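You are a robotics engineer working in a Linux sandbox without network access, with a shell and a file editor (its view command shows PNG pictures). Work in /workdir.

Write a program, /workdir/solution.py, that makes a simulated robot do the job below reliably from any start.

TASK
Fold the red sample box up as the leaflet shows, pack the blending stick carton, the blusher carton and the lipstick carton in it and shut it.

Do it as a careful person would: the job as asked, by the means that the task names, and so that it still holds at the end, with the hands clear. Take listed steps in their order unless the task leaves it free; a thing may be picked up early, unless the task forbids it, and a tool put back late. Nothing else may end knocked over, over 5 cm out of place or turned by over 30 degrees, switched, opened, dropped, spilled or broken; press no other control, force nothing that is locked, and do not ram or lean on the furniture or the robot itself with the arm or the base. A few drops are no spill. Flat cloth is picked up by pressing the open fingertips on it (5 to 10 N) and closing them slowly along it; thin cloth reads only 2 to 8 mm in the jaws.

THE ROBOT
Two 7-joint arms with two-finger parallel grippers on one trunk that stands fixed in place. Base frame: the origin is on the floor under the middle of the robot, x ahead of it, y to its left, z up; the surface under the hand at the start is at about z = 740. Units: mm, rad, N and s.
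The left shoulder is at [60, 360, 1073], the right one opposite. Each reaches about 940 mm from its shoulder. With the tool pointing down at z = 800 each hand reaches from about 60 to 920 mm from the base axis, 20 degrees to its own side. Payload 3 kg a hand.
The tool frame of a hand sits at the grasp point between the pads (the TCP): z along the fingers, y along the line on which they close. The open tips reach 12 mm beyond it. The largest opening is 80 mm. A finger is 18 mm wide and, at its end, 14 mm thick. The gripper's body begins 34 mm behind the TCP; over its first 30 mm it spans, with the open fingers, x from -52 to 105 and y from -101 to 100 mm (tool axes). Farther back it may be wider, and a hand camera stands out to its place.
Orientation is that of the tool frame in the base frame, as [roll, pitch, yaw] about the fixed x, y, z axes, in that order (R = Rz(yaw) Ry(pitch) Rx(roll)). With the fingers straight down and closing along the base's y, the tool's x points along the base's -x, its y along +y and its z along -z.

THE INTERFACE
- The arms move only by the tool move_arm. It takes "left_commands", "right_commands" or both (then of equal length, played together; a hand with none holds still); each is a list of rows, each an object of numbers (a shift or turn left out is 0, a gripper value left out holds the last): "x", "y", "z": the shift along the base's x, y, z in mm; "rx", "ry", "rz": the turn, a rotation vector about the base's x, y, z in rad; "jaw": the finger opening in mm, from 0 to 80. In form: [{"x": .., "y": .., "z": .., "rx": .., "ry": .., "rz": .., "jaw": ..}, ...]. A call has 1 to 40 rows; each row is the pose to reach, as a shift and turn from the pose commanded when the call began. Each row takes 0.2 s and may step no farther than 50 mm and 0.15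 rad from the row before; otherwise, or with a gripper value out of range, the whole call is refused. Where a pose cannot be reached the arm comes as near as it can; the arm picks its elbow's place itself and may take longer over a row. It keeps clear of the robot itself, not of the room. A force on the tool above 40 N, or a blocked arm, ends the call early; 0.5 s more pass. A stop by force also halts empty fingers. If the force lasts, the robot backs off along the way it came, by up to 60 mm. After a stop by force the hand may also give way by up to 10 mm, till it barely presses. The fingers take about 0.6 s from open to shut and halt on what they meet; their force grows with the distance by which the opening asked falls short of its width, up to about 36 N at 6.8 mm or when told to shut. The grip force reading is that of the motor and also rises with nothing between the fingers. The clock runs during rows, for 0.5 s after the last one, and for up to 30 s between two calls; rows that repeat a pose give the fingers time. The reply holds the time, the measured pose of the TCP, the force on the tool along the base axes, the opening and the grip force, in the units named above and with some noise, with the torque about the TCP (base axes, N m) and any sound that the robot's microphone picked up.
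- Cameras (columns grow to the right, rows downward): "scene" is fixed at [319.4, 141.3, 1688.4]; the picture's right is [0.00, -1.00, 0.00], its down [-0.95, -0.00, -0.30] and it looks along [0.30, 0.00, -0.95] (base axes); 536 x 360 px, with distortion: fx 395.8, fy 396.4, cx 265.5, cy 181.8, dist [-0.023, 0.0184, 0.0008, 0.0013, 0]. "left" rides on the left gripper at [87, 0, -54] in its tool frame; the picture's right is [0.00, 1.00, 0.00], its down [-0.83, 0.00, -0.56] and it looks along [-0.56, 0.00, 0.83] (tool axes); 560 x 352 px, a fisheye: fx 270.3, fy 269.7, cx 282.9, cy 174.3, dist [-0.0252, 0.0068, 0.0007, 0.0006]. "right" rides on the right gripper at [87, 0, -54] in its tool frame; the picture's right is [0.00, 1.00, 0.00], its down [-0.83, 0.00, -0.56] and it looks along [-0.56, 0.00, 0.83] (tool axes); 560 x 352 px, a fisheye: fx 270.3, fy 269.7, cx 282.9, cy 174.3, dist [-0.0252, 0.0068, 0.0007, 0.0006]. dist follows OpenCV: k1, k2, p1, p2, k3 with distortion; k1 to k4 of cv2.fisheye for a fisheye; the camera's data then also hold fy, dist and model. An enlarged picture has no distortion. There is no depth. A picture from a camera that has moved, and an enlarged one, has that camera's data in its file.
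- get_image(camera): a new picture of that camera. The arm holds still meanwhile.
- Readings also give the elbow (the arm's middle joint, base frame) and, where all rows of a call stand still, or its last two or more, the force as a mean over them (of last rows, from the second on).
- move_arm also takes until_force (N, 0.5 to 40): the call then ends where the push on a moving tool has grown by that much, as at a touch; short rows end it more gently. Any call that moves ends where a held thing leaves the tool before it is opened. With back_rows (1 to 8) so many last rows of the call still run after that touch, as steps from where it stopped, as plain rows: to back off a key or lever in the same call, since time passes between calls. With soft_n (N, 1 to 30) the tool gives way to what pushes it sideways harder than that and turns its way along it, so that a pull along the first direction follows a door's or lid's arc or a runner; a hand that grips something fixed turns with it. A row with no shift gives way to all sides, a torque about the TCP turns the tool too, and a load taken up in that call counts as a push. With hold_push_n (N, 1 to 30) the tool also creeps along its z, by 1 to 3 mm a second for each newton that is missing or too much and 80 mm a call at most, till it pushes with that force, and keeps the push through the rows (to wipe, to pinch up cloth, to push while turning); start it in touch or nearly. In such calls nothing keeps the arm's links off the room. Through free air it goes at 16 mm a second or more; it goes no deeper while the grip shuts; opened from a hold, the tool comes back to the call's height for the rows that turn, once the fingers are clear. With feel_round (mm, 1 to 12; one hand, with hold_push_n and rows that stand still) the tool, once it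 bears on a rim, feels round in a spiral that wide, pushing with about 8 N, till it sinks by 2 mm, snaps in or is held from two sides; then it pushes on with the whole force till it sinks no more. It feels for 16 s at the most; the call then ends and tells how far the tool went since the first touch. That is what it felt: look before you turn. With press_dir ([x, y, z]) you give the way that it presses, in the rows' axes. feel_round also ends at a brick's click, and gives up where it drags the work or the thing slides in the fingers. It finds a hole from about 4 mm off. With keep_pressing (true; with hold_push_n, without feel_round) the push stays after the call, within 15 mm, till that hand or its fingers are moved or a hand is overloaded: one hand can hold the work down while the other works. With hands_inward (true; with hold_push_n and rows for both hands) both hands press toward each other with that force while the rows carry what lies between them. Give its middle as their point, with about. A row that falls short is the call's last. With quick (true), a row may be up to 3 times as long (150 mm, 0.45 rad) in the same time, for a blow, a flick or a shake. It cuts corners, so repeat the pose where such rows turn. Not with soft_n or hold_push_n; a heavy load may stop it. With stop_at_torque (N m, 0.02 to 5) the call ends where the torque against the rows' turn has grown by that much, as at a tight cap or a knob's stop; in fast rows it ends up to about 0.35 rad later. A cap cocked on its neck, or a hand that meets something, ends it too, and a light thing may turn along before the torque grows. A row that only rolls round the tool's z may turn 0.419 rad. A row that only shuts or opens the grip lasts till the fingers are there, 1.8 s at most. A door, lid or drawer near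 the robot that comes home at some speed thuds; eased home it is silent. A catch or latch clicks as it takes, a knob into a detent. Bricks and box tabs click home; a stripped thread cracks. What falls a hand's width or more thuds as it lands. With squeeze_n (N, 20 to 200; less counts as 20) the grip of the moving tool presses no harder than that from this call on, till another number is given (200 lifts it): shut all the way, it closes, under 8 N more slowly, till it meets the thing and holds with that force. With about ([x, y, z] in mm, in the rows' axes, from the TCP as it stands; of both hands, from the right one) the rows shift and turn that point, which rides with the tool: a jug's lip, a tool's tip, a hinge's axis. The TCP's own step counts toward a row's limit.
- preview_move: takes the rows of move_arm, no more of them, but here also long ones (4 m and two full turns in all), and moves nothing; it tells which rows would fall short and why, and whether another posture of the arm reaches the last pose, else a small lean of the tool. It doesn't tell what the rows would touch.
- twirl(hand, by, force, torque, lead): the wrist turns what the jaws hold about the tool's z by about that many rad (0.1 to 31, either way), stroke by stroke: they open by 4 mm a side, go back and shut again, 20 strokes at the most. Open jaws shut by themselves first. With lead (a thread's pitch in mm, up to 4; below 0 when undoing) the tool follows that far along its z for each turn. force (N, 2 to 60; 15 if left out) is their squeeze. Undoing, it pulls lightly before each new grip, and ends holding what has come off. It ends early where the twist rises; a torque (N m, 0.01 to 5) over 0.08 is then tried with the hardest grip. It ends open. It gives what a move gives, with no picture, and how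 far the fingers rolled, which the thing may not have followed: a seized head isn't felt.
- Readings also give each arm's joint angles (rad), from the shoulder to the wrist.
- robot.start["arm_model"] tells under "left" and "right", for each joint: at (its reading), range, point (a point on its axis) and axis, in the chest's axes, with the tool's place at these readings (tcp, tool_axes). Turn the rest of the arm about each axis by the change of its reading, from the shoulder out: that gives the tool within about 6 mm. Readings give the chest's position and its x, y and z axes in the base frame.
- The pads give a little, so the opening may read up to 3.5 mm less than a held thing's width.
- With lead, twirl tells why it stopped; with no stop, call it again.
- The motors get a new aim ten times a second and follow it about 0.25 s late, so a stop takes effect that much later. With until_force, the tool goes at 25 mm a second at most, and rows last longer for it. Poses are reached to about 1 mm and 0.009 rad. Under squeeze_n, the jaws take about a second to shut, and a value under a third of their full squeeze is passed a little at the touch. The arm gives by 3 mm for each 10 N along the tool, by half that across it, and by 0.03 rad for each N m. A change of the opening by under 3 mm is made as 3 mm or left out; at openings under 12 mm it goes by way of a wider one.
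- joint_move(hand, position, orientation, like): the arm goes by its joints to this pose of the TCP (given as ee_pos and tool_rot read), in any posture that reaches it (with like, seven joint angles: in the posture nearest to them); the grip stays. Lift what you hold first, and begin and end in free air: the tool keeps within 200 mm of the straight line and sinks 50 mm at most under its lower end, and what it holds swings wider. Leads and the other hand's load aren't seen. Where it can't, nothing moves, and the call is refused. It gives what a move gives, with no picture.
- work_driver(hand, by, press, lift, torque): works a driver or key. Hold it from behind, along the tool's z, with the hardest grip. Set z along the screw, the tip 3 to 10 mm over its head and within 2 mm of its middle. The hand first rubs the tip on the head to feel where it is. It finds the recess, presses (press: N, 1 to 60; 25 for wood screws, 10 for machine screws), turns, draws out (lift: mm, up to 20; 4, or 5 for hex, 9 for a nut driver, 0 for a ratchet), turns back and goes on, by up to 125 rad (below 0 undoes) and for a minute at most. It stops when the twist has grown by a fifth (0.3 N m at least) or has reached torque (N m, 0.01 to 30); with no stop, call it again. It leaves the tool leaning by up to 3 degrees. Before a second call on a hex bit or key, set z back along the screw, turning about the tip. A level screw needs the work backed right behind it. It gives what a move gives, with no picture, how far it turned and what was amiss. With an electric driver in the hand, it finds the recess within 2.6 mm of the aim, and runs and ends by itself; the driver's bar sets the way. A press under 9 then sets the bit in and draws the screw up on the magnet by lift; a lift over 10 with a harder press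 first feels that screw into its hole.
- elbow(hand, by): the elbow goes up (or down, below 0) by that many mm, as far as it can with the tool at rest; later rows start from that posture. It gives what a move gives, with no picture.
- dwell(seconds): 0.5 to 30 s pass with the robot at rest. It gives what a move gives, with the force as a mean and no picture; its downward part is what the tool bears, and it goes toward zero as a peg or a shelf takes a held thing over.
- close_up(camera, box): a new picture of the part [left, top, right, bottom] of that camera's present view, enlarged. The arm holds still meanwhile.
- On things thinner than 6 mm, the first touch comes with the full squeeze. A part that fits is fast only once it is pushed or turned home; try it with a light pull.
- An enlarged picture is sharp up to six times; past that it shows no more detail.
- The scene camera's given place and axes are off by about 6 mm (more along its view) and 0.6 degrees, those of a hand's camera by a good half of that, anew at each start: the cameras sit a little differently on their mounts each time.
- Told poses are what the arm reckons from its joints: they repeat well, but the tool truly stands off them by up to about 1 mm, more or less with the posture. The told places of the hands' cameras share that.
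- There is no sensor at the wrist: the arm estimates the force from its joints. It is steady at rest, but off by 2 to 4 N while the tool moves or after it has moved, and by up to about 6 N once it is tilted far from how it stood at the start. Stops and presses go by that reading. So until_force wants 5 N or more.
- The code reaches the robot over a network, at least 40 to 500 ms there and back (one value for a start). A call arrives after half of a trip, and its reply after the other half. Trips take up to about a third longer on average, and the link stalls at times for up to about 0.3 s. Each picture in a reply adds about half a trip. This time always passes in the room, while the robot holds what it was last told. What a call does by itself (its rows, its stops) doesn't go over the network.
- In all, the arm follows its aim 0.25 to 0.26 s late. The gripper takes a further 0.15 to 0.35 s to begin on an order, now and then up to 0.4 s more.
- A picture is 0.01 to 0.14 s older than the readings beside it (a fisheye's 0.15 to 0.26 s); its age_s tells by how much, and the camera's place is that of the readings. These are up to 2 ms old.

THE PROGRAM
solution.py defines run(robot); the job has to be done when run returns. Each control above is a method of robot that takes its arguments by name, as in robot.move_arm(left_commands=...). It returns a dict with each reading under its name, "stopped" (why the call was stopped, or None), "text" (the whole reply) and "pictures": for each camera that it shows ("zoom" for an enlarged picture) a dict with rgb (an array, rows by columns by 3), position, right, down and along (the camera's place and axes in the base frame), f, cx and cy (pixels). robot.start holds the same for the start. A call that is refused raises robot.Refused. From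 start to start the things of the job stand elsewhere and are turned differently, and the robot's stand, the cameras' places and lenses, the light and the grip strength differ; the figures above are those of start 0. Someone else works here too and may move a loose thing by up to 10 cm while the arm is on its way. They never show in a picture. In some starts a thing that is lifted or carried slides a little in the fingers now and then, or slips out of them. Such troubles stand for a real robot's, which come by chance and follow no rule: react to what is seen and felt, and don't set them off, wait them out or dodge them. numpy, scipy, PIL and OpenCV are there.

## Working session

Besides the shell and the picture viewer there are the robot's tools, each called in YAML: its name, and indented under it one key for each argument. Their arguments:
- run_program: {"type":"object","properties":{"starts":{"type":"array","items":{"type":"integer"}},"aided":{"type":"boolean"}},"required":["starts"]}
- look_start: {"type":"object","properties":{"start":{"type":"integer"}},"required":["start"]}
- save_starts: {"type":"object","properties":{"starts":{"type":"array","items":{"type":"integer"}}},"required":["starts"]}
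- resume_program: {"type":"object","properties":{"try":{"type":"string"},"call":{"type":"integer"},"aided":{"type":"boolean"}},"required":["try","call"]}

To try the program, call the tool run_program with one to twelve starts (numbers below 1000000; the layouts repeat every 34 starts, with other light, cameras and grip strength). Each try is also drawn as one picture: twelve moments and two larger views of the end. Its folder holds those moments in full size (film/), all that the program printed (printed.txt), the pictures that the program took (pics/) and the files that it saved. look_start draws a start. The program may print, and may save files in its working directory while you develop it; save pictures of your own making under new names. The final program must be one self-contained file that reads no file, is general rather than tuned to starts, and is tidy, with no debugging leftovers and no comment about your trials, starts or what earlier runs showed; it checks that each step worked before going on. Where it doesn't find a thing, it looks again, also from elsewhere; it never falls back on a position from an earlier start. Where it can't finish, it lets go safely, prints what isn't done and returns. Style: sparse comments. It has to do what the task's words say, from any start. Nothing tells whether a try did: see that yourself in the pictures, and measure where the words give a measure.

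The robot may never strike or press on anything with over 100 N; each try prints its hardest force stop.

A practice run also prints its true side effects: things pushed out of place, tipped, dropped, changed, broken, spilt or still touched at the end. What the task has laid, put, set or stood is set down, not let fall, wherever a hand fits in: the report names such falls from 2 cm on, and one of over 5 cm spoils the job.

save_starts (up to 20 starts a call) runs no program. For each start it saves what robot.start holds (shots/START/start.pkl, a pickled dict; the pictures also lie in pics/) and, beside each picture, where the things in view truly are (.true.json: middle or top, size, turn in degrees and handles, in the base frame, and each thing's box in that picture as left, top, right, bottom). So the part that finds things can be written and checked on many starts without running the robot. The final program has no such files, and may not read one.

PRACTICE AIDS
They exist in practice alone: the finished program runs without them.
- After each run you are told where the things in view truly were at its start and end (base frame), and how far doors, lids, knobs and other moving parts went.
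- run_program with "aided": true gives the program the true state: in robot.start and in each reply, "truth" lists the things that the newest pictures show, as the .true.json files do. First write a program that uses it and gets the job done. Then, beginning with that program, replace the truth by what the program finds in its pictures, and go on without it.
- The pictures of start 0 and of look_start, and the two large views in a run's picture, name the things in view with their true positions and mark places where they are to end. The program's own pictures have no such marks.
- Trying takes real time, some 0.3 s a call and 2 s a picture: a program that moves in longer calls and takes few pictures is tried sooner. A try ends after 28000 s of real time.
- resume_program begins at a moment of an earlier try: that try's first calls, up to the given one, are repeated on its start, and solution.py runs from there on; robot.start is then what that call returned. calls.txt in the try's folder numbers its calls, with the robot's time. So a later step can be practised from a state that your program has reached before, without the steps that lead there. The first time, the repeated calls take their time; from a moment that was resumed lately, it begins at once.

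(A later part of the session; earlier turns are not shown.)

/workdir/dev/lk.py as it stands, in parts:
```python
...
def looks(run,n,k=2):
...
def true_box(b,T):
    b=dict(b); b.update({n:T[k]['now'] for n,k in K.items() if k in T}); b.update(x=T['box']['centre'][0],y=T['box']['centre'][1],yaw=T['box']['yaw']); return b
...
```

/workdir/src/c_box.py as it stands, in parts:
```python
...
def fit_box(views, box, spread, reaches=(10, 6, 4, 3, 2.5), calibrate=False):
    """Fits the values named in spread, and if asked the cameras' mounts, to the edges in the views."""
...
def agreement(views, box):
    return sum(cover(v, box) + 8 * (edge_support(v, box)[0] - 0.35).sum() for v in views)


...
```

```bash
cd /workdir; cat src/g_job.py
```

```text
# ---------------------------------------------------------------- the job

LOOK = {'right': (V(0, -95, 200), tool(90, 0, -10), 80), 'left': (V(0, 185, 215), tool(-90, 0, 10), 80)}
GRIP_HEIGHT = 19
# name: place in the box, the hand's yaw there (None: its working yaw)
PACKING = {'blending stick': (-40, 3, None), 'blusher': (7, 9, 0), 'lipstick': (46, 3, None)}


class Job:
    def __init__(self, robot):
        self.hands = Hands(robot)
        self.blue, self.mount = {}, {}
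        self.box, self.cartons = None, {}
        self.table = self.station = None
        self.to_do = ['fold the box', *[f'pack the {name} carton' for name in CARTONS], 'shut the box']

    # ------------------------------------------------------------ seeing

    def see(self, *cameras):
        self.hands.wait(0.5)
        views = []
        for camera in cameras:
            picture = self.hands.call('get_image', camera=camera)['pictures'][camera]
            views.append(View(camera, picture, self.blue.get(camera), self.mount.get(camera, np.zeros(6))))
            self.blue.setdefault(camera, views[-1].blue)
        return views

    def look_round(self, shift=0):
        """Pictures of the whole table from three poses of each hand."""
        hands, views = self.hands, []
        hands.frame()
        self.lift(260)
        for x, y, z, yaw in ((470, 400, 340, 90), (570, 170, 300, 90), (530, 230, 330, 0)):
            poses = [(V(x + shift, s * (y + shift), z), tool(-s * yaw), 80) for s in (-1, 1)]
            hands.move([poses[0]], [poses[1]], step=45, turn=0.145)
            if not views:
                hands.reach('right', poses[0])
                hands.reach('left', poses[1])
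                views += self.see('scene')
            views += self.see('right', 'left')
        return views

    def survey(self):
        for shift in (0, -50, 40):
            views = self.look_round(shift)
            self.box, self.table = find_blank(views), Table(views)
            spotted = {name: spot_carton(views, name, self.table.top) for name in CARTONS}
            if self.box and all(spotted.values()):
                self.mount = {v.camera: v.mount for v in views}
                self.cartons = {name: fit_carton(views[1:], c)[0] for name, c in spotted.items()}
                self.table.mark_obstacles(self.box, self.cartons.values())
                self.station = self.table.station()
                return
        raise GiveUp('the blank or a carton was not found')

    def lift(self, height=190):
        poses = [self.hands.pose(hand) for hand in SHOULDER]
        if min(p[0][2] for p in poses) < height - 1:
            self.hands.move(*[[moved(p, z=max(0, height - p[0][2]))] for p in poses])

    def look(self, scan=None, expected=None):
        """Brings the hands over the box, measures it and sets the work frame on it."""
        hands, box = self.hands, self.box
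        self.lift()
        for x, z in ((0, 0), (30, 60), (-40, 100)):
            if abs(wrap(box['yaw'])) < 20:
                hands.frame(box['x'], box['y'], box['yaw'])
            else:
                hands.frame(*(V(box['x'], box['y'] - 45) + (Rz(box['yaw']) @ V(0, 40, 0))[:2]))
            hands.move(*[[moved(LOOK[hand], x=x, z=z)] for hand in SHOULDER], step=45, turn=0.145)
            views = self.see('right', 'left')
            guesses = [{**self.box, **expected}, self.box] if expected else [self.box]
            box, quality = max((find_box(views, guess, scan or {}) for guess in guesses), key=lambda fit: fit[1])
            if quality > 0.6:
                self.box = box
                hands.frame(box['x'], box['y'], box['yaw'])
                return quality
            box = self.box
        raise GiveUp('the box does not look as it should')

    # ------------------------------------------------------------ the box

    def back_off(self):
        """After a stop: lets go and draws both hands outward and up."""
        hands = self.hands
        hands.carrying = False
        for hand in SHOULDER:
            if 1 < hands.width(hand) < 62:
                hands.one(hand, moved(hands.pose(hand), jaw=hands.width(hand) + 14))
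        hands.move([moved(hands.pose('right'), y=-10, z=60)], [moved(hands.pose('left'), y=10, z=60)], step=10)

    def square(self):
        """Slides and turns the box to the station under two pressing fingertips."""
        hands = self.hands
        flat = self.box['side+'] < 30
        middle, radius = (TURN_POINT, 105) if flat else (V(0, 80, 0), 85)
        for _ in range(14):
            box = self.box
            start = V(box['x'], box['y'], 0) + Rz(box['yaw']) @ middle
            shift, turn = V(*self.station, 0) + middle - start, -wrap(box['yaw'])
            if abs(turn) < 3 and abs(shift[0]) < 7 and abs(shift[1]) < 20:
                return
            turn = 0 if np.linalg.norm(shift) > 45 else np.clip(turn * 1.3, -60, 60)

            def poses(t, z):
                at, arm = start + shift * t + (0, 0, z), Rz(turn * (t - 0.5)) @ V(0, radius, 0)
                return shut(at - arm, tool(90, 0, -10)), shut(at + arm, tool(-90, 0, 10))

            hands.frame()
            try:
                for hand, pose in zip(SHOULDER, poses(0, 60)):
                    hands.reach(hand, pose)
                hands.move(*zip(poses(0, 8)), step=25)
                hands.move(*zip(poses(0, 1)), step=2.5)
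                hands.move(*zip(*[poses(t, 1) for t in np.linspace(0, 1, 7)[1:]]), step=6)
                hands.move(*zip(poses(1, 40)), step=15)
                yaw = box['yaw'] + turn * 0.8
                x, y, _ = start + shift * 0.9 - Rz(yaw) @ middle
                self.box = {**box, 'x': x, 'y': y, 'yaw': yaw}
            except Stopped:
                self.back_off()
            self.look()
        raise GiveUp('the blank could not be laid square')

    def step(self, act, wanted, settings, expected=None):
        """Does a step, with one setting after another, until the creases named are in their ranges."""
        for setting in settings:
            if self.box['back wall'] < 5:
                self.square()
            try:
                act(self.hands, self.box, *setting)
            except Stopped:
                self.back_off()
            self.look({name: np.arange(-40 if 'ear' in name else 0, 116, 2.0) for name in wanted}, expected)
            if all(low <= self.box[name] <= high for name, (low, high) in wanted.items()):
                return
        raise GiveUp('the ' + ' and '.join(wanted).strip('+-') + ' would not stay in place')

    def fold(self):
        self.square()
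        for s in (1, -1):
            self.step(side_up, {named('side', s): (80, 100)}, [(s, 158)] * 3 + [(s, 162)] * 2,
                      {named('front ear', s): -12, named('back ear', s): -12})
        for s in (1, -1):
            self.step(front_ear_in, {named('front ear', s): (75, 115)}, [(s, 170)] * 3)
        self.step(start_front_wall, {'front wall': (9, 90)}, [(44,), (50,), (55,)])
        self.step(front_wall_up, {'front wall': (38, 90)}, [(4,), (8,), (12,)])
        self.step(crease_wall_top, {'front wall': (25, 90), 'wall top': (12, 90)}, [(3,), (6,)], {'front wall': 45, 'wall top': 30})
        self.step(roll_inner_wall, {'front wall': (83, 100)}, [()] * 3, {'front wall': 90, 'wall top': 80, 'inner wall': 99})
        for s in (1, -1):
            self.step(back_ear_in, {named('back ear', s): (75, 115)}, [(s, 170)] * 3)
        for s in (1, -1):
            self.step(wing_in, {named('wing', s): (90, 110)}, [(s, 165)] * 3 + [(s, 170)] * 2)
        self.step(start_flap, {'flap': (14, 90)}, [(50,), (55,), (60,)])
        self.step(flap_in, {'flap': (50, 80)}, [(198,), (195,), (192,)])
        self.step(start_back_wall, {'back wall': (9, 90)}, [(42,), (48,), (54,)])
        self.step(back_wall_up, {'back wall': (34, 90)}, [(1,), (5,), (10,)])

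    def shut_lid(self, hands, box):
        tuck_flap(hands)
        hands.one('right', LOOK['right'])
        views = self.see('right')
        guesses = [{**box, 'back wall': 90, 'lid': lid, 'flap': 99 if lid > 68 else box['flap']} for lid in range(40, 95, 3)]
        if max(guesses, key=lambda guess: agreement(views, guess))['lid'] > 68:
            press_lid(hands)
        else:
            let_lid_up(hands)

    def close(self):
        self.step(crease_lid, {'back wall': (30, 90), 'lid': (20, 90)}, [(61,), (70,)], {'back wall': 46, 'lid': 32})
        self.step(self.shut_lid, {'back wall': (80, 100), 'lid': (80, 105)}, [()] * 4, {'back wall': 88, 'lid': 93, 'flap': 87})

    # ------------------------------------------------------------ the cartons

    def hand_for(self, carton):
        return min(SHOULDER, key=lambda hand: np.linalg.norm(SHOULDER[hand] - (carton['x'], carton['y'])))

    def grip_pose(self, hand, carton):
        """The hand's pose on a carton: across its width, with the most room, leaning out where the arm is short."""
        spot, square = V(carton['x'], carton['y']), carton['size'][0] == carton['size'][1]
        middle = WORK_YAW[hand] / 2
        yaws = [middle + wrap(carton['yaw'] + turn - middle, 180) for turn in ((0, 90) if square else (0,))]
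        others = distance_to(area(*[corners(c) for c in self.cartons.values() if c['name'] != carton['name']]))
        fingers = V(*[(x, s * (carton['size'][1] / 2 + 26)) for x in (-9, 9) for s in (-1, 1)])
        yaw = max(yaws, key=lambda yaw: min(self.table.hand_room(spot, yaw)[0], least(others, spot, fingers, yaw)[0], 15)
                  - 0.02 * abs(yaw - middle))
        out = spot - SHOULDER[hand]
        lean = np.clip((np.linalg.norm(out) - 775) / 3.5, 0, 25)
        return V(*spot, carton['z'] + GRIP_HEIGHT), tool(yaw, *(-lean * unit(out))), min(80, carton['size'][1] + 24)

    def make_way(self, hand):
        """Takes the other hand up to its own side."""
        other = 'left' if hand == 'right' else 'right'
        self.hands.frame()
        self.lift()
        self.hands.one(other, (V(470, SHOULDER[other][1], 280), tool(WORK_YAW[other]), 80), step=45, turn=0.145)

    def refind(self, name):
        for shift in (0, -50, 40):
            views = self.look_round(shift)
            carton = spot_carton(views, name, self.table.top)
            if carton:
                self.cartons[name] = fit_carton(views[1:], carton)[0]
                return
        raise GiveUp(f'the {name} carton was lost from sight')

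    def pick(self, name):
        """Returns the hand that has lifted the carton."""
        hands = self.hands
        for _ in range(7):
            hand = self.hand_for(self.cartons[name])
            self.make_way(hand)
            aimed = self.grip_pose(hand, self.cartons[name])
            hands.one(hand, moved(aimed, z=170), moved(aimed, z=95), step=45, turn=0.145)
            carton, quality = fit_carton(self.see(hand), self.cartons[name])
            if quality < 0.45:
                self.refind(name)
                continue
            self.cartons[name] = carton
            grip = self.grip_pose(hand, carton)
            if np.linalg.norm(grip[0] - aimed[0]) > 20 or np.trace(grip[1] @ aimed[1].T) < 2.8:
                continue
            hands.one(hand, moved(grip, z=95), moved(grip, z=30), step=25)
            if hands.one(hand, grip, until_force=8, step=5):
                continue
            hands.one(hand, moved(grip, jaw=0), squeeze_n=20)
            hands.wait(0.5)
            if abs(hands.width(hand) - carton['size'][1]) < 6:
                hands.carrying = True
                return hand, grip
            hands.one(hand, grip)
        raise GiveUp(f'the {name} carton could not be gripped')

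    def carry_height(self, carton):
        """As low as the box allows: over its walls, or from behind it over its lid."""
        heights = placed(panel_frames(self.box), RIM_PANEL, RIM_PLACE)[:, 2] - TABLE
        return 70 if heights.max() > 50 and self.in_box_frame(carton)[1] < 20 else max(38, heights.max() + 22)

    def lower(self, hand, pose, clear, width):
        """Carries the held carton to that pose; returns whether it came down on the ground there."""
        hands = self.hands
        hands.one(hand, moved(hands.pose(hand), z=clear + GRIP_HEIGHT - hands.pose(hand)[0][2]), step=15)
        rise = clear + GRIP_HEIGHT - pose[0][2]
        hands.one(hand, moved(pose, z=rise, jaw=0), moved(pose, z=min(rise, 55), jaw=0), step=25)
        if hands.width(hand) < width - 7:
            raise Stopped('the carton slipped out')
        hands.one(hand, moved(pose, z=-1, jaw=0), until_force=6, step=5)
        return hands.pose(hand)[0][2] < pose[0][2] + 14

    def put(self, name, target, slide=None):
        """Picks a carton up and sets it down at target(hand), which gives x, y, z and the hand's yaw.

        Returns whether it then lies there. slide is a last shift along the ground.
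        """
        hands, width = self.hands, CARTONS[name][1]
        try:
            hand, grip = self.pick(name)
            x, y, z, yaw = target(hand)
            clear = self.carry_height(self.cartons[name])
            pitch = np.degrees(np.arcsin(np.cross((0, 0, -1), grip[1][:, 2]) @ unit(grip[1][:, 1] * (1, 1, 0))))
            landed = self.lower(hand, (V(x, y, z + GRIP_HEIGHT), Rz(yaw) @ Ry(pitch) @ DOWN, 0), clear, width)
            if not landed:
                self.lower(hand, grip, clear, width)
            elif slide is not None:
                ground = hands.pose(hand)
                hands.one(hand, moved(ground, z=2.5), moved(ground, *slide, 2.5), step=4)
                hands.one(hand, moved(ground, *slide), until_force=6, step=2)
                x, y = x + slide[0], y + slide[1]
            if landed:
                self.cartons[name].update(x=x, y=y, z=z, yaw=yaw)
            hands.carrying = False
            hands.one(hand, moved(hands.pose(hand), jaw=width + 5))
            hands.one(hand, moved(hands.pose(hand), z=45), step=10)
            hands.one(hand, moved(hands.pose(hand), z=50, jaw=80))
        except Stopped:
            self.back_off()
            self.refind(name)
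            return False
        seen, quality = fit_carton(self.see(hand), self.cartons[name])
        if quality < 0.45:
            self.refind(name)
            return False
        self.cartons[name] = seen
        return landed

    def clear_space(self):
        """Sets aside the cartons that lie where the blank is turned and folded."""
        for _ in range(9):
            zone = work_area(*self.station) | swept_area(self.box, *self.station)
            name = next((n for n, c in self.cartons.items() if (zone & area(corners(c))).any()), None)
            if name is None:
                return
            taken = footprint(self.box) | area(*[corners(c) for n, c in self.cartons.items() if n != name])

            def place(hand):
                found = self.table.parking(self.cartons[name], hand, zone, taken)
                if not found:
                    raise GiveUp(f'there is no room to set the {name} carton aside')
                return found[0], found[1], 0.0, found[2]

            self.put(name, place)
        raise GiveUp('the cartons could not be set aside')

    def in_box_frame(self, carton):
        return V(carton['x'] - self.box['x'], carton['y'] - self.box['y'], 0) @ Rz(self.box['yaw'])

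    def in_box(self, name):
        x, y, _ = self.in_box_frame(self.cartons[name])
        return abs(x) < 75 and abs(y) < 35

    def pack(self, name):
        x, y, yaw = PACKING[name]

        def place(hand):
            at = V(self.box['x'], self.box['y'], 0) + Rz(self.box['yaw']) @ V(x, y, 0)
            return at[0], at[1], CARD, self.box['yaw'] + (WORK_YAW[hand] if yaw is None else yaw)

        for _ in range(5):
            # The blusher shoves the blending stick outward, which makes room for the fingers on the lipstick.
            slide = (Rz(self.box['yaw']) @ V(-20, 0, 0))[:2] if name == 'blusher' else None
            set_down = self.put(name, place, slide)
            self.look()
            if set_down and self.in_box(name):
                return
        raise GiveUp(f'the {name} carton does not lie in the box')

    def work(self):
        self.survey()
        self.clear_space()
        self.look()
        self.fold()
        self.to_do.pop(0)
        for name in CARTONS:
            self.pack(name)
            self.to_do.pop(0)
        self.close()
        self.to_do.pop(0)


def run(robot):
    job = Job(robot)
    try:
        job.work()
    except (GiveUp, Stopped) as why:
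        print(f'Not done: {", ".join(job.to_do)} ({why}).')
        try:
            job.back_off()
            job.lift()
        except Stopped as again:
            print(f'The hands could not be drawn clear ({again}).')
```

```bash
cd /workdir; cat dev/lk.py; echo ------; cat dev/hook.py; echo ------; cat dev/sum.py; echo -----; cat dev/resume.py; echo ----; cat dev/lg.py; ls runs | tail -20; nproc; free -g
```

```text
import glob,json,pickle,os,re,time
exec(''.join(open(f).read() for f in sorted(glob.glob('/workdir/src/*.py'))))
from PIL import Image
K={'side+':'rs','side-':'ls','front ear+':'rfe','front ear-':'lfe','back ear+':'rbe','back ear-':'lbe','front wall':'fw','wall top':'wt','inner wall':'iw','back wall':'bw','lid':'l','flap':'lf','wing+':'rlw','wing-':'llw'}
def sh(n): return (''.join(w[0] for w in n[14:].split()) or 'box') if n.startswith('red sample box') else n
def pic(f):
    d=json.load(open(f[:-4]+'.json')); d={k:(np.array(v) if isinstance(v,list) else v) for k,v in d.items()}; d['rgb']=np.array(Image.open(f).convert('RGB')); return d
def states(run): return sorted(int(re.findall(r'state_(\d+)',f)[0]) for f in glob.glob(f'/workdir/runs/{run}/state_*.pkl'))
def state(run,n): return pickle.load(open(f'/workdir/runs/{run}/state_{n}.pkl','rb'))
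def looks(run,n,k=2):
    R=[json.loads(l) for l in open(f'/workdir/runs/{run}/log.jsonl')]; G=[r['n'] for r in R if r['control']=='get_image']
    P=sorted((f for f in glob.glob(f'/workdir/runs/{run}/pics/*.png') if re.match(r'\d+_(left|right|scene)',os.path.basename(f))),key=lambda f:int(os.path.basename(f).split('_')[0]))[-len(G):]
    S=states(run); st=state(run,min([m for m in S if m>=n] or S[-1:])); i=G.index(n); T={}
    for r in R:
        if r['n']<=n and r['truth']: t=r['truth']; T.update({sh(x['name']):x for x in (t['things'] if isinstance(t,dict) else t)})
    vs=[]
    for f in P[i-k+1:i+1]:
        c=f[:-4].split('_')[-1]; vs.append(View(c,pic(f),st['blue'][c],st['mount'][c])); vs[-1].file=f
    prev=[m for m in S if m<n]
    return vs,st,(state(run,prev[-1]) if prev else None),T
def true_box(b,T):
    b=dict(b); b.update({n:T[k]['now'] for n,k in K.items() if k in T}); b.update(x=T['box']['centre'][0],y=T['box']['centre'][1],yaw=T['box']['yaw']); return b
def draw(v,box,col=(0,255,0),im=None,S=2):
    if im is None: im=cv2.resize(v.rgb.astype(np.uint8)[...,::-1].copy(),None,fx=S,fy=S,interpolation=cv2.INTER_CUBIC)
    _,_,px,_,bare=visible_rim(v,box)
    for p,b in zip(px,bare): cv2.circle(im,tuple(np.int32((p+0.5)*S)),1,col if b else (255,255,0),-1)
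    return im
------


# ======== dev hook
import json as _json, inspect as _inspect, pickle as _pickle
_T={}; _P={}; _N=[0]
def _pr(*a): print(*a,file=open('hook.txt','a'))
def _short(n): return (''.join(w[0] for w in n[14:].split()) or 'box') if n.startswith('red sample box') else n
_K={'side+':'rs','side-':'ls','front ear+':'rfe','front ear-':'lfe','back ear+':'rbe','back ear-':'lbe','front wall':'fw','wall top':'wt','inner wall':'iw','back wall':'bw','lid':'l','flap':'lf','wing+':'rlw','wing-':'llw'}
_call=Hands.call
def _c(self,control,**a):
    st=[f for f in _inspect.stack(0)[1:] if f.function not in ('move','one','rise','reach','wait','see','_c')]; where=f'{st[0].function}:{st[0].lineno}'
    try: r=_call(self,control,**a)
    except Stopped as e: _pr('  REFUSED',where,str(e)[:150]); raise
    _N[0]+=1
    if r.get('truth') and control in ('get_image',):
        t=r['truth']; _T.clear(); _T.update({_short(x['name']):x for x in (t['things'] if isinstance(t,dict) else t)})
    t=r.get('truth') or []
    for x in (t['things'] if isinstance(t,dict) else t):
        if x['name'].endswith('carton') or x['name']=='red sample box':
            c=V(*x['centre']); o=_P.get(x['name'],c); _P[x['name']]=c
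            if np.linalg.norm(c-o)>22 and st[0].function not in ('square','lower','put','tip_over') and not (x['name'].endswith('carton') and x['name'].startswith('blend') and abs(c[2]-753)<2): _pr('  MOVED',_N[0],where,x['name'][:7],o.astype(int).tolist(),(c-o).astype(int).tolist())
    extra=[l for l in r['text'].split('\n') if not l.startswith(('left','right','clock','chest','stop','picture')) and control!='get_image']
    if r['stopped'] and 'until_force' not in a and not ('left the tool' in r['stopped'] and not self.carrying): _pr('  STOP',_N[0],where,r['stopped'][:70])
    elif extra and not r['stopped']: _pr('  T',_N[0],where,str(extra)[:110])
    open('log.jsonl','a').write(_json.dumps({'n':_N[0],'tag':where,'control':control,'o':self.origin.tolist(),'A':self.axes.tolist(),'stopped':r['stopped'],**{k:np.array(v).tolist() for k,v in r.items() if k.startswith(('left_','right_','clock'))},'truth':r.get('truth')})+'\n')
    return r
Hands.call=_c
_look=Job.look
def _l(self,scan=None,expected=None):
    fr=_inspect.stack(0)[1]; name=fr.frame.f_locals['act'].__name__ if 'act' in fr.frame.f_locals else fr.function
    try: q=_look(self,scan,expected)
    except GiveUp: _pr(name,'LOOK FAILED',_N[0],{k:round(v['now']) for k,v in _T.items() if abs(v.get('now',0))>2}); raise
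    b=self.box; o=f"{_N[0]} {name} q{q:.2f} ({b['x']-self.station[0]:.0f},{b['y']-self.station[1]:.0f},{b['yaw']:.0f})"
    if 'box' in _T:
        t=_T['box']; e=(b['x']-t['centre'][0],b['y']-t['centre'][1],wrap(b['yaw']-t['yaw']))
        if max(map(abs,e))>2 or t['tilt']: o+=' ERR%.1f,%.1f,%.1f'%e+f" t{t['tilt']}"
    for n,k in _K.items():
        t=_T.get(k,{}).get('now')
        if n in (scan or {}) or t is not None and abs(t-b[n])>6: o+=f" {k}={b[n]:.0f}"+('' if t is None else f'/{t:.0f}')
    _pr(o); _save(self); return q
Job.look=_l
def _save(self):
    import os
    _pickle.dump({k:getattr(self,k) for k in ('blue','mount','box','cartons','station')},open(f'state_{_N[0]}.pkl','wb'))
    if not os.path.exists('table.pkl'): _pickle.dump(self.table.__dict__,open('table.pkl','wb'))
_put=Job.put
def _p(self,name,*a):
    ok=_put(self,name,*a); c=self.cartons[name]; t=_T.get(name+' carton')
    _pr(_N[0],'put',name[:7],ok,f"({c['x']-self.box['x']:.0f},{c['y']-self.box['y']:.0f},{c['yaw']:.0f})",'' if t is None else 'err %.0f,%.0f,%.0f z%.0f'%(c['x']-t['centre'][0],c['y']-t['centre'][1],wrap(c['yaw']-t['yaw'],90),t['foot_top_z'][0]-740)); return ok
Job.put=_p
_refind=Job.refind
def _r(self,name): _pr(_N[0],'refind',name); return _refind(self,name)
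Job.refind=_r

_let=let_lid_up
def let_lid_up(h): _pr(_N[0],'LID NOT TUCKED'); _let(h)
------
#!/usr/bin/env python3
# dev/sum.py PREFIX: one line a try: repeated steps, oddities, spontaneous moves of things
import sys,glob,json,re,numpy as np,collections
for d in sorted(glob.glob(f'runs/{sys.argv[1]}_*'),key=lambda d:int(d.split('start')[1])):
    L=open(d+'/hook.txt').read().split('\n'); steps=collections.Counter(l.split()[1] for l in L if re.match(r'\d+ \w+ q',l))
    norm={'side_up':2,'front_ear_in':2,'back_ear_in':2,'wing_in':2,'pack':3}
    odd=[f'{k}x{v}' for k,v in steps.items() if v>norm.get(k,1)]
    odd+=[l.strip()[:70] for l in L if re.search('STOP|REFUSED|FAILED|refind|False|TUCKED|ERR|MOVED|q0.[0-7]',l)][:8]
    odd+=['click@'+l.split()[2].split(':')[0][:5]+str(l.count('click')) for l in L if 'click' in l]
    odd+=[l.strip()[:70] for l in L if l.startswith('  T') and 'click' not in l][:3]
    print(d[5:],'|',L[-2][:70] if len(L)>1 else '','|',' ; '.join(odd))
-----
#!/usr/bin/env python3
# dev/resume.py RUN N "statements using job": builds solution.py that goes on from state_N (resume at call N-2)
import sys,pickle,base64,zlib,os,subprocess,numpy as np
run,n,body=sys.argv[1],int(sys.argv[2]),sys.argv[3]
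st=pickle.load(open(f'runs/{run}/state_{n}.pkl','rb'))
tp=f'runs/{run}/table.pkl'
tb=pickle.load(open(tp,'rb')) if os.path.exists(tp) else dict(near=430,right=-400,room=np.full((280,447),200.),obstacles=np.zeros((280,447),bool),top=np.ones((280,447),bool))
tb['room']=tb['room'].astype(np.float32)
blob=base64.b64encode(zlib.compress(pickle.dumps((st,tb)))).decode()
open('dev/extra.py','w').write(f'''
def _work(job):
    import base64,zlib
    st,tb=_pickle.loads(zlib.decompress(base64.b64decode("{blob}")))
    job.__dict__.update(st); job.table=Table.__new__(Table); job.table.__dict__.update(tb); _N[0]={n-2}
    hands=job.hands; hands.frame(job.box['x'],job.box['y'],job.box['yaw'])
'''+''.join('    '+l+'\n' for l in body.split('\n'))+'Job.work=_work\n')
subprocess.run(['dev/build.sh']); print('resume at call',n-2)
----
#!/usr/bin/env python3
import sys,json,numpy as np
run,a,b=sys.argv[1],int(sys.argv[2]),int(sys.argv[3]); hands=sys.argv[4].split(','); keys=sys.argv[5].split(',') if len(sys.argv)>5 else []
def sh(n): return (''.join(w[0] for w in n[14:].split()) or 'box') if n.startswith('red sample box') else n
for l in open(f'runs/{run}/log.jsonl'):
    r=json.loads(l)
    if not a<=r['n']<=b or r['control']=='get_image': continue
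    o,A=np.array(r['o']),np.array(r['A']); s=f"{r['n']} {r['tag'].split(':')[1]} t{r['clock']:.0f}"
    for h in hands:
        h={'r':'right','l':'left'}[h]; p=(np.array(r[h+'_ee_pos'])-o)@A; f=np.array(r[h+'_wrist_force'])@A
        s+=f" {h[0]}({p[0]:.1f},{p[1]:.1f},{p[2]:.1f}) F({f[0]:.0f},{f[1]:.0f},{f[2]:.0f}) w{r[h+'_gripper_width']:.1f}"+(f" g{r[h+'_grasp_force']:.0f}" if r[h+'_grasp_force']>1 else '')
    t=r['truth']; t=t['things'] if isinstance(t,dict) else t; T={sh(x['name']):x for x in t or []}
    for k in keys:
        if k not in T: continue
        if k=='box': c=(np.array(T[k]['centre'])-o)@A; s+=f" box({c[0]:.0f},{c[1]:.0f},{c[2]:.0f},{T[k]['yaw']:.0f})"+(f"t{T[k]['tilt']}" if T[k]['tilt'] else '')
        else: s+=f" {k}={T[k].get('now')}"
    print(s+(' STOP' if r['stopped'] else ''))
050_start6
050_start7
050_start8
050_start9
051_start30
052_start30
053_start0
053_start13
053_start23
053_start5
054_start35
054_start36
054_start37
054_start38
054_start40
054_start41
054_start42
054_start43
054_start44
054_start59
2
               total        used        free      shared  buff/cache   available
Mem:               3           0           3           0           0           3
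Swap:              0           0           0
```

```bash
cd /workdir; cut -c1-220 runs/054_start44/hook.txt | tail -30; echo; cut -c1-220 runs/054_start42/hook.txt | tail -22; ls runs/054_start42 | head -60
```

```text
248 front_wall_up q0.98 (3,2,-360) fw=53/50
268 crease_wall_top q0.99 (3,2,-360) fw=45/44 wt=30/30
  T 292 roll_inner_wall:818 ['heard: click, click']
301 roll_inner_wall q0.99 (4,5,-361) fw=87/89
317 back_ear_in q0.99 (4,4,-361) rbe=90
333 back_ear_in q0.99 (4,4,-361) lbe=91
362 wing_in q0.99 (-2,3,-363) rlw=96/94
391 wing_in q0.98 (6,1,-361) llw=99/96
404 square q0.99 (1,0,-360)
423 start_flap q0.99 (1,-1,-361) lf=33/26
440 flap_in q0.99 (0,-2,-362) lf=62/56
454 start_back_wall q0.94 (-1,-4,-363) bw=21 lf=62/56
470 back_wall_up q0.97 (0,-4,-363) ERR-0.5,2.1,-0.1 t0 bw=42 l=0/11 lf=62/24
486 put blendin True (-39,6,-453) err 1,-1,-0 z3
491 pack q0.97 (0,-4,-363) ERR-0.2,2.1,-0.1 t0 wt=75/81 l=0/11 lf=62/24
509 put blusher True (-13,10,-363) err -1,0,-0 z3
514 pack q0.97 (0,-4,-363) wt=75/81 l=0/11 lf=62/24
530 put lipstic True (47,8,-274) err 0,8,-1 z3
535 pack q0.97 (0,-4,-363) ERR-0.1,2.1,-0.2 t0 wt=74/81 l=0/11 lf=62/24
550 crease_lid q0.98 (0,-3,-363) wt=74/81 bw=51 l=33/33 lf=62/25
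577 shut_lid q0.97 (1,-8,-363) ERR-0.5,2.2,-0.1 t0 wt=74/84 bw=63 l=38/52 lf=62/-1
604 shut_lid q0.97 (2,-12,-363) wt=74/84 bw=63 l=44/56 lf=62/-17 rlw=97/90 llw=99/92
  MOVED 627 lift:1041 red sam [533, -79, 741] [-1, -23, 0]
  MOVED 627 lift:1041 blusher [521, -66, 752] [-1, -23, 0]
  MOVED 627 lift:1041 lipstic [581, -77, 754] [-2, -24, 0]
631 shut_lid q0.97 (0,-35,-364) wt=74/84 bw=59 l=49/56 lf=62/-42 rlw=97/90 llw=98/91
  MOVED 654 lift:1041 red sam [533, -102, 741] [-2, -28, 0]
  MOVED 654 lift:1041 blusher [521, -89, 752] [-1, -28, 0]
  MOVED 654 lift:1041 lipstic [580, -100, 754] [-1, -29, 0]
658 shut_lid q0.97 (-0,-63,-365) wt=74/84 bw=59 l=49/56 lf=62/-41 rlw=97/89 llw=97/90

247 front_wall_up q0.99 (0,5,-0) fw=22/20
264 front_wall_up q0.97 (0,5,-0) fw=54/51
284 crease_wall_top q0.99 (1,5,-0) fw=44/43 wt=31/31
  T 305 roll_inner_wall:818 ['heard: click, click']
314 roll_inner_wall q0.98 (1,7,-0) ERR-0.3,2.2,-0.3 t0 fw=86/89
330 back_ear_in q0.99 (1,7,-0) rbe=89
346 back_ear_in q0.99 (1,6,-0) lbe=92/90
375 wing_in q0.99 (-7,4,-2) rlw=99/96
404 wing_in q0.98 (4,2,0) ERR-0.9,2.1,0.2 t0 llw=96/94
423 start_flap q0.99 (2,1,-1) ERR-0.2,2.3,0.1 t0 lf=31/25
440 flap_in q0.99 (2,1,-1) ERR-0.3,2.3,0.0 t0 lf=64/57
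454 start_back_wall q0.97 (1,0,-2) ERR-0.8,2.0,0.2 t0 wt=76/82 bw=18
470 back_wall_up q0.98 (1,0,-2) ERR-0.3,2.2,0.2 t0 wt=75/82 bw=43
486 put blendin True (-41,3,-92) err -0,-1,-0 z3
491 pack q0.99 (1,0,-2) ERR-0.3,2.3,0.1 t0 wt=75/82
509 put blusher True (-13,11,-1) err 1,3,1 z3
514 pack q0.99 (2,0,-2) ERR0.0,2.2,0.1 t0 wt=74/82
530 put lipstic True (46,6,87) err -0,9,-1 z3
535 pack q0.98 (1,0,-2) ERR-0.4,2.3,0.1 t0 wt=73/82
550 crease_lid q0.98 (1,1,-2) ERR-0.2,2.2,0.2 t0 wt=73/82 bw=65 l=11/33
565 crease_lid q0.98 (2,3,-2) wt=73/82 bw=52 l=38/37
592 shut_lid q0.99 (3,1,-2) ERR-1.0,2.3,0.4 t0 wt=73/83 bw=87 l=88/94
calls.txt
film
film.png
hook.txt
log.jsonl
pics
printed.txt
solution.py
state_101.pkl
state_114.pkl
state_142.pkl
state_172.pkl
state_185.pkl
state_202.pkl
state_219.pkl
state_234.pkl
state_247.pkl
state_264.pkl
state_284.pkl
state_314.pkl
state_330.pkl
state_346.pkl
state_375.pkl
state_404.pkl
state_423.pkl
state_440.pkl
state_454.pkl
state_470.pkl
state_491.pkl
state_514.pkl
state_535.pkl
state_550.pkl
state_565.pkl
state_592.pkl
state_74.pkl
state_88.pkl
table.pkl
```

```bash
cd /workdir; cat > dev/ev.py <<'EOF'
# offline evaluation of the look after each step: dev/ev.py RUNGLOB stepname,stepname
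import sys
exec(open('/workdir/dev/lk.py').read())
def cases(pattern,names):
    for d in sorted(glob.glob(f'/workdir/runs/{pattern}')):
        run=os.path.basename(d)
        for l in open(d+'/hook.txt'):
            m=re.match(r'(\d+) (\w+) q',l)
            if m and m.group(2) in names: yield run,int(m.group(1)),m.group(2)
EOF
cat > /tmp/t1.py <<'EOF'
exec(open('/workdir/dev/ev.py').read())
for run,n,name in cases('054_start4[24]',['start_flap','flap_in','start_back_wall','back_wall_up','crease_lid']):
    vs,st,prev,T=looks(run,n)
    tb=true_box(st['box'],T)
    t=time.time(); a0=agreement(vs,tb); dt=time.time()-t
    f=fit_box(vs,tb,{'x':20,'y':20,'yaw':8,'back wall':6,'lid':6,'flap':6})
    print(run,n,name,'true',[round(tb[k]) for k in('back wall','lid','flap')],round(a0),'refit',[round(f[k],1) for k in('back wall','lid','flap')],round(f['y']-tb['y'],1),round(agreement(vs,f)),'run',[round(st['box'][k]) for k in('back wall','lid','flap')],round(agreement(vs,st['box'])),'%.0fms'%(dt*1e3))
EOF
python3 /tmp/t1.py
```

```text
054_start42 423 start_flap true [0, 0, 25] 58375 refit [np.float64(-1.8), np.float64(2.0), np.float64(30.6)] 2.0 58547 run [0, 0, 31] 58845 12ms
054_start42 440 flap_in true [0, 0, 57] 55257 refit [np.float64(-1.9), np.float64(2.7), np.float64(62.4)] 1.8 55654 run [0, 0, 64] 56062 9ms
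054_start42 454 start_back_wall true [16, 0, 57] 50801 refit [np.float64(17.2), np.float64(0.8), np.float64(55.5)] 1.7 50801 run [18, 0, 57] 51261 9ms
054_start42 470 back_wall_up true [41, 1, 58] 41038 refit [np.float64(41.1), np.float64(2.1), np.float64(55.8)] 2.0 41286 run [43, 0, 56] 41547 9ms
054_start42 550 crease_lid true [50, 33, 57] 29743 refit [np.float64(51.1), np.float64(32.9), np.float64(57.4)] 1.9 29796 run [65, 11, 56] 29631 9ms
054_start42 565 crease_lid true [50, 37, 53] 29760 refit [np.float64(51.3), np.float64(37.8), np.float64(52.8)] 1.6 29783 run [52, 38, 56] 30180 9ms
054_start44 423 start_flap true [0, 0, 26] 57860 refit [np.float64(-1.8), np.float64(2.1), np.float64(31.9)] 1.5 58118 run [0, 0, 33] 58690 9ms
054_start44 440 flap_in true [0, 0, 56] 54891 refit [np.float64(-2.2), np.float64(2.8), np.float64(61.4)] 1.6 55451 run [0, 0, 62] 55973 9ms
054_start44 454 start_back_wall true [15, 0, 56] 50022 refit [np.float64(16.6), np.float64(0.3), np.float64(55.2)] 1.0 50438 run [21, 0, 62] 50636 9ms
054_start44 470 back_wall_up true [33, 11, 24] 40195 refit [np.float64(32.2), np.float64(12.8), np.float64(22.1)] 1.2 40320 run [42, 0, 62] 39516 9ms
054_start44 550 crease_lid true [49, 33, 25] 29351 refit [np.float64(49.3), np.float64(34.2), np.float64(25.1)] 0.0 29393 run [51, 33, 62] 29843 9ms
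```

```bash
cd /workdir; cat > /tmp/t2.py <<'EOF'
import glob,json,numpy as np,collections
for d in sorted(glob.glob('runs/05[1-4]_*')):
    P={}; out=[]; prev=None; names=set()
    try: L=open(d+'/log.jsonl')
    except: continue
    for l in L:
        r=json.loads(l); t=r['truth']; t=t['things'] if isinstance(t,dict) else t
        for x in t or []:
            if 'centre' not in x: continue
            nm=x['name']
            if nm.startswith('red sample box') and nm!='red sample box': continue
            names.add(nm)
            c=np.array(x['centre']); o=P.get(nm,c); P[nm]=c
            if np.linalg.norm(c-o)>10 and prev:
                zs=[q[h+'_ee_pos'][2]-740 for q in (r,prev) for h in('left','right') if np.linalg.norm(np.array(q[h+'_ee_pos'][:2])-c[:2])<260]
                if not zs or min(zs)>45: out.append(f"{r['n']} {r['tag']} {nm[:8]} {(c-o).astype(int).tolist()}")
        prev=r
    print(d[5:],out[:6])
print(names)
EOF
python3 /tmp/t2.py; cat runs/054_start44/printed.txt | head
```

```text
Not done: shut the box (the back wall and lid would not stay in place).Traceback (most recent call last):
  File "/tmp/t2.py", line 15, in <module>
    zs=[q[h+'_ee_pos'][2]-740 for q in (r,prev) for h in('left','right') if np.linalg.norm(np.array(q[h+'_ee_pos'][:2])-c[:2])<260]
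                                                                                                    ~^^^^^^^^^^^^^
KeyError: 'left_ee_pos'
```

```bash
cd /workdir; sed -i "s/        r=json.loads(l); t=r\['truth'\]/        r={**(prev or {}),**json.loads(l)}; t=r['truth']/; s/for q in (r,prev) for h in('left','right') if np/for q in (r,prev) for h in('left','right') if h+'_ee_pos' in q and np/" /tmp/t2.py; python3 /tmp/t2.py | cut -c1-400
```

```text
051_start30 ['2 look_round:973 gold app [-83, 61, 0]', '2 look_round:973 red cap [-108, 4, 0]', '2 look_round:973 gold app [2, -64, 0]', '2 look_round:973 red cap [54, -1, 0]', '2 look_round:973 red cap [-54, 54, 0]', '2 look_round:973 red cap [54, 2, 0]']
052_start30 ['394 pick:1139 gold app [81, 3, 0]', '394 pick:1139 gold app [-83, 61, 0]', '394 pick:1139 gold app [87, 1, 0]', '394 pick:1139 red cap [-54, 3, 0]', '394 pick:1139 red cap [-54, 1, 0]', '394 pick:1139 red cap [162, -1, 0]']
053_start0 ['2 look_round:973 gold app [-84, -65, 0]', '2 look_round:973 gold app [-2, 64, 0]', '2 look_round:973 gold app [83, -61, 0]', '2 look_round:973 gold app [3, 62, 0]', '2 look_round:973 red cap [-54, 1, 0]', '2 look_round:973 red cap [54, -1, 0]']
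053_start13 ['2 look_round:971 red cap [0, 53, 0]', '2 look_round:971 gold app [-87, 0, 0]', '2 look_round:971 red cap [54, -54, 0]', '2 look_round:971 gold app [2, -65, 0]', '2 look_round:971 red cap [0, 56, 0]', '2 look_round:971 red cap [54, -59, 0]']
053_start23 ['2 look_round:971 gold app [2, -65, 0]', '2 look_round:971 red cap [0, 53, 0]', '2 look_round:971 red cap [54, -54, 0]', '2 look_round:971 red cap [0, 56, 0]', '2 look_round:971 gold app [85, 65, 0]', '2 look_round:971 gold app [-4, -62, 0]']
053_start5 ['2 look_round:973 gold app [-84, -65, 0]', '2 look_round:973 gold app [-2, 64, 0]', '2 look_round:973 gold app [83, -61, 0]', '2 look_round:973 gold app [3, 62, 0]', '2 look_round:973 red cap [-108, 4, 0]', '2 look_round:973 red cap [54, -1, 0]']
054_start35 ['2 look_round:1019 gold app [-83, 61, 0]', '2 look_round:1019 gold app [2, -64, 0]', '2 look_round:1019 red cap [-108, -54, 0]', '2 look_round:1019 red cap [54, -1, 0]', '2 look_round:1019 red cap [-54, 54, 0]', '2 look_round:1019 gold app [85, 65, 0]']
054_start36 ['2 look_round:1019 gold app [-83, 61, 0]', '2 look_round:1019 red cap [-108, -54, 0]', '2 look_round:1019 gold app [2, -64, 0]', '2 look_round:1019 red cap [54, -1, 0]', '2 look_round:1019 red cap [-54, 54, 0]', '2 look_round:1019 red cap [54, 2, 0]']
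054_start37 ['2 look_round:1019 red cap [-108, -54, 0]', '2 look_round:1019 gold app [-87, -1, 0]', '2 look_round:1019 red cap [54, -1, 0]', '2 look_round:1019 red cap [-54, 54, 0]', '2 look_round:1019 gold app [2, -64, 0]', '2 look_round:1019 red cap [54, 2, 0]']
054_start38 ['2 look_round:1019 gold app [-85, -65, 0]', '2 look_round:1019 gold app [-2, 64, 0]', '2 look_round:1019 gold app [83, -61, 0]', '2 look_round:1019 red cap [-108, 3, 0]', '2 look_round:1019 gold app [4, 62, 0]', '2 look_round:1019 red cap [54, -1, 0]']
054_start40 ['2 look_round:1019 gold app [-85, -65, 0]', '2 look_round:1019 gold app [-2, 64, 0]', '2 look_round:1019 red cap [-54, -56, 0]', '2 look_round:1019 gold app [83, -61, 0]', '2 look_round:1019 gold app [4, 62, 0]', '2 look_round:1019 red cap [54, -1, 0]']
054_start41 ['2 look_round:1017 gold app [-87, -1, 0]', '2 look_round:1017 gold app [2, -64, 0]', '2 look_round:1017 red cap [54, -1, 0]', '2 look_round:1017 red cap [-54, 55, 0]', '2 look_round:1017 red cap [54, 2, 0]', '2 look_round:1017 gold app [85, 65, 0]']
054_start42 ['2 look_round:1017 gold app [2, -64, 0]', '2 look_round:1017 gold app [-2, 64, 0]', '2 look_round:1017 gold app [83, -61, 0]', '2 look_round:1017 gold app [3, 62, 0]', '2 look_round:1017 red cap [54, -1, 0]', '2 look_round:1017 red cap [54, -3, 0]']
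054_start43 ['2 look_round:1019 gold app [-85, -65, 0]', '2 look_round:1019 gold app [-2, 64, 0]', '2 look_round:1019 gold app [83, -61, 0]', '2 look_round:1019 gold app [4, 62, 0]', '2 look_round:1019 red cap [-162, 1, 0]', '2 look_round:1019 red cap [54, -1, 0]']
054_start44 ['2 look_round:1017 gold app [-81, -3, 0]', '2 look_round:1017 gold app [-2, 64, 0]', '2 look_round:1017 gold app [83, -61, 0]', '2 look_round:1017 gold app [3, 62, 0]', '2 look_round:1017 red cap [54, -1, 0]', '2 look_round:1017 red cap [-54, 54, 0]']
054_start59 ['2 look_round:1017 gold app [2, -64, 0]', '2 look_round:1017 gold app [-2, 64, 0]', '2 look_round:1017 gold app [83, -61, 0]', '2 look_round:1017 gold app [3, 62, 0]', '2 look_round:1017 red cap [54, -1, 0]', '2 look_round:1017 red cap [54, -3, 0]']
{'blusher carton', 'blending stick carton', 'lipstick carton', 'red cap', 'red sample box', 'leaflet', 'gold applicator head'}
```

```bash
cd /workdir; sed -i "s/            names.add(nm)/            if nm[:5] in ('gold ','red c'): continue/" /tmp/t2.py; python3 /tmp/t2.py | cut -c1-300
```

```text
051_start30 ['28 put:1173 blending [33, 0, -1]', '45 put:1173 lipstick [184, -16, 0]', '404 put:1173 red samp [-55, -200, 0]', '404 put:1173 blending [-141, -332, 0]']
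052_start30 ['402 put:1173 blending [-143, -332, -107]', '423 put:1173 blusher  [-128, 231, -108]', '446 put:1173 lipstick [-182, 277, -107]']
053_start0 ['28 put:1179 blusher  [293, 33, 0]', '45 put:1179 lipstick [47, -38, 0]', '438 put:1179 blending [-181, -464, -99]', '459 put:1179 blusher  [-256, 44, -11]', '482 put:1179 lipstick [-179, 134, -12]', '526 shut_lid:930 red samp [0, -10, 15]']
053_start13 ['29 put:1179 blusher  [29, -35, 0]', '46 put:1179 lipstick [24, -25, 0]']
053_start23 ['29 put:1179 blending [-58, 69, 1]', '46 put:1179 blusher  [86, -6, 0]', '595 put:1179 blending [-36, -419, -99]', '616 put:1179 blusher  [-91, 232, -12]', '639 put:1179 lipstick [-237, 102, -12]']
053_start5 ['28 put:1179 blusher  [353, -145, 0]', '45 put:1179 lipstick [221, -57, 0]', '430 put:1179 blending [-154, -414, -100]', '451 put:1179 blusher  [-310, 138, -13]', '474 put:1179 lipstick [-188, 166, -12]']
054_start35 ['28 lower:1226 blending [71, 34, 0]', '45 lower:1226 blusher  [112, -33, 0]', '490 lower:1226 blending [-150, -318, -103]', '511 lower:1226 blusher  [-174, 209, -12]', '534 lower:1226 lipstick [-77, 263, -14]']
054_start36 ['28 lower:1226 blusher  [17, -75, 1]', '499 lower:1226 blending [-182, -311, -98]', '530 lower:1226 blusher  [-87, 236, -12]', '553 lower:1226 lipstick [-235, 128, -12]']
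054_start37 ['28 lower:1226 lipstick [99, -62, 1]', '555 lower:1226 blending [-284, -196, -99]', '576 lower:1226 blusher  [-236, 226, -13]', '599 lower:1226 lipstick [-35, 244, -13]']
054_start38 ['28 lower:1226 blending [-2, 44, 0]', '45 lower:1226 blusher  [174, -72, 0]', '62 lower:1226 lipstick [55, -25, 1]', '513 lower:1226 blending [-17, -425, -99]', '534 lower:1226 blusher  [-159, 182, -12]', '557 lower:1226 lipstick [-164, 77, -12]']
054_start40 ['28 lower:1226 blending [24, 28, 0]', '45 lower:1226 blusher  [242, -4, -1]', '577 lower:1226 blending [-164, -295, -100]', '598 lower:1226 blusher  [-201, 221, -12]', '621 lower:1226 lipstick [-65, 207, -12]']
054_start41 ['29 lower:1226 blending [15, 3, 0]', '46 lower:1226 blusher  [30, 31, 0]', '489 lower:1226 blending [-144, -321, -99]', '510 lower:1226 blusher  [-77, 278, -12]', '533 lower:1226 lipstick [-126, 233, -13]']
054_start42 ['29 lower:1226 blending [3, 26, 0]', '46 lower:1226 blusher  [174, -33, -1]', '63 lower:1226 lipstick [316, -85, 0]', '480 lower:1226 blending [-32, -421, -100]', '501 lower:1226 blusher  [-201, 121, -12]', '524 lower:1226 lipstick [-241, 39, -12]']
054_start43 ['28 lower:1226 blending [19, 20, 0]', '45 lower:1226 blusher  [107, 15, -1]', '62 lower:1226 lipstick [39, -28, 0]', '755 lower:1226 blending [-149, -316, -97]', '781 lower:1226 blusher  [-91, 238, -13]', '804 lower:1226 lipstick [-144, 174, -15]']
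054_start44 ['29 lower:1226 blusher  [225, 2, -1]', '46 lower:1226 lipstick [5, -34, 0]', '480 lower:1226 blending [-145, -411, -96]', '501 lower:1226 blusher  [-196, 163, -11]', '524 lower:1226 lipstick [-67, 199, -13]', '627 lift:1041 red samp [-1, -23, 0]']
054_start59 ['29 lower:1226 blusher  [207, -92, 0]', '46 lower:1226 lipstick [53, -65, -2]', '482 lower:1226 blending [-308, -350, -99]', '503 lower:1226 blusher  [-272, 143, -12]', '526 lower:1226 lipstick [-158, 180, -13]']
set()
```

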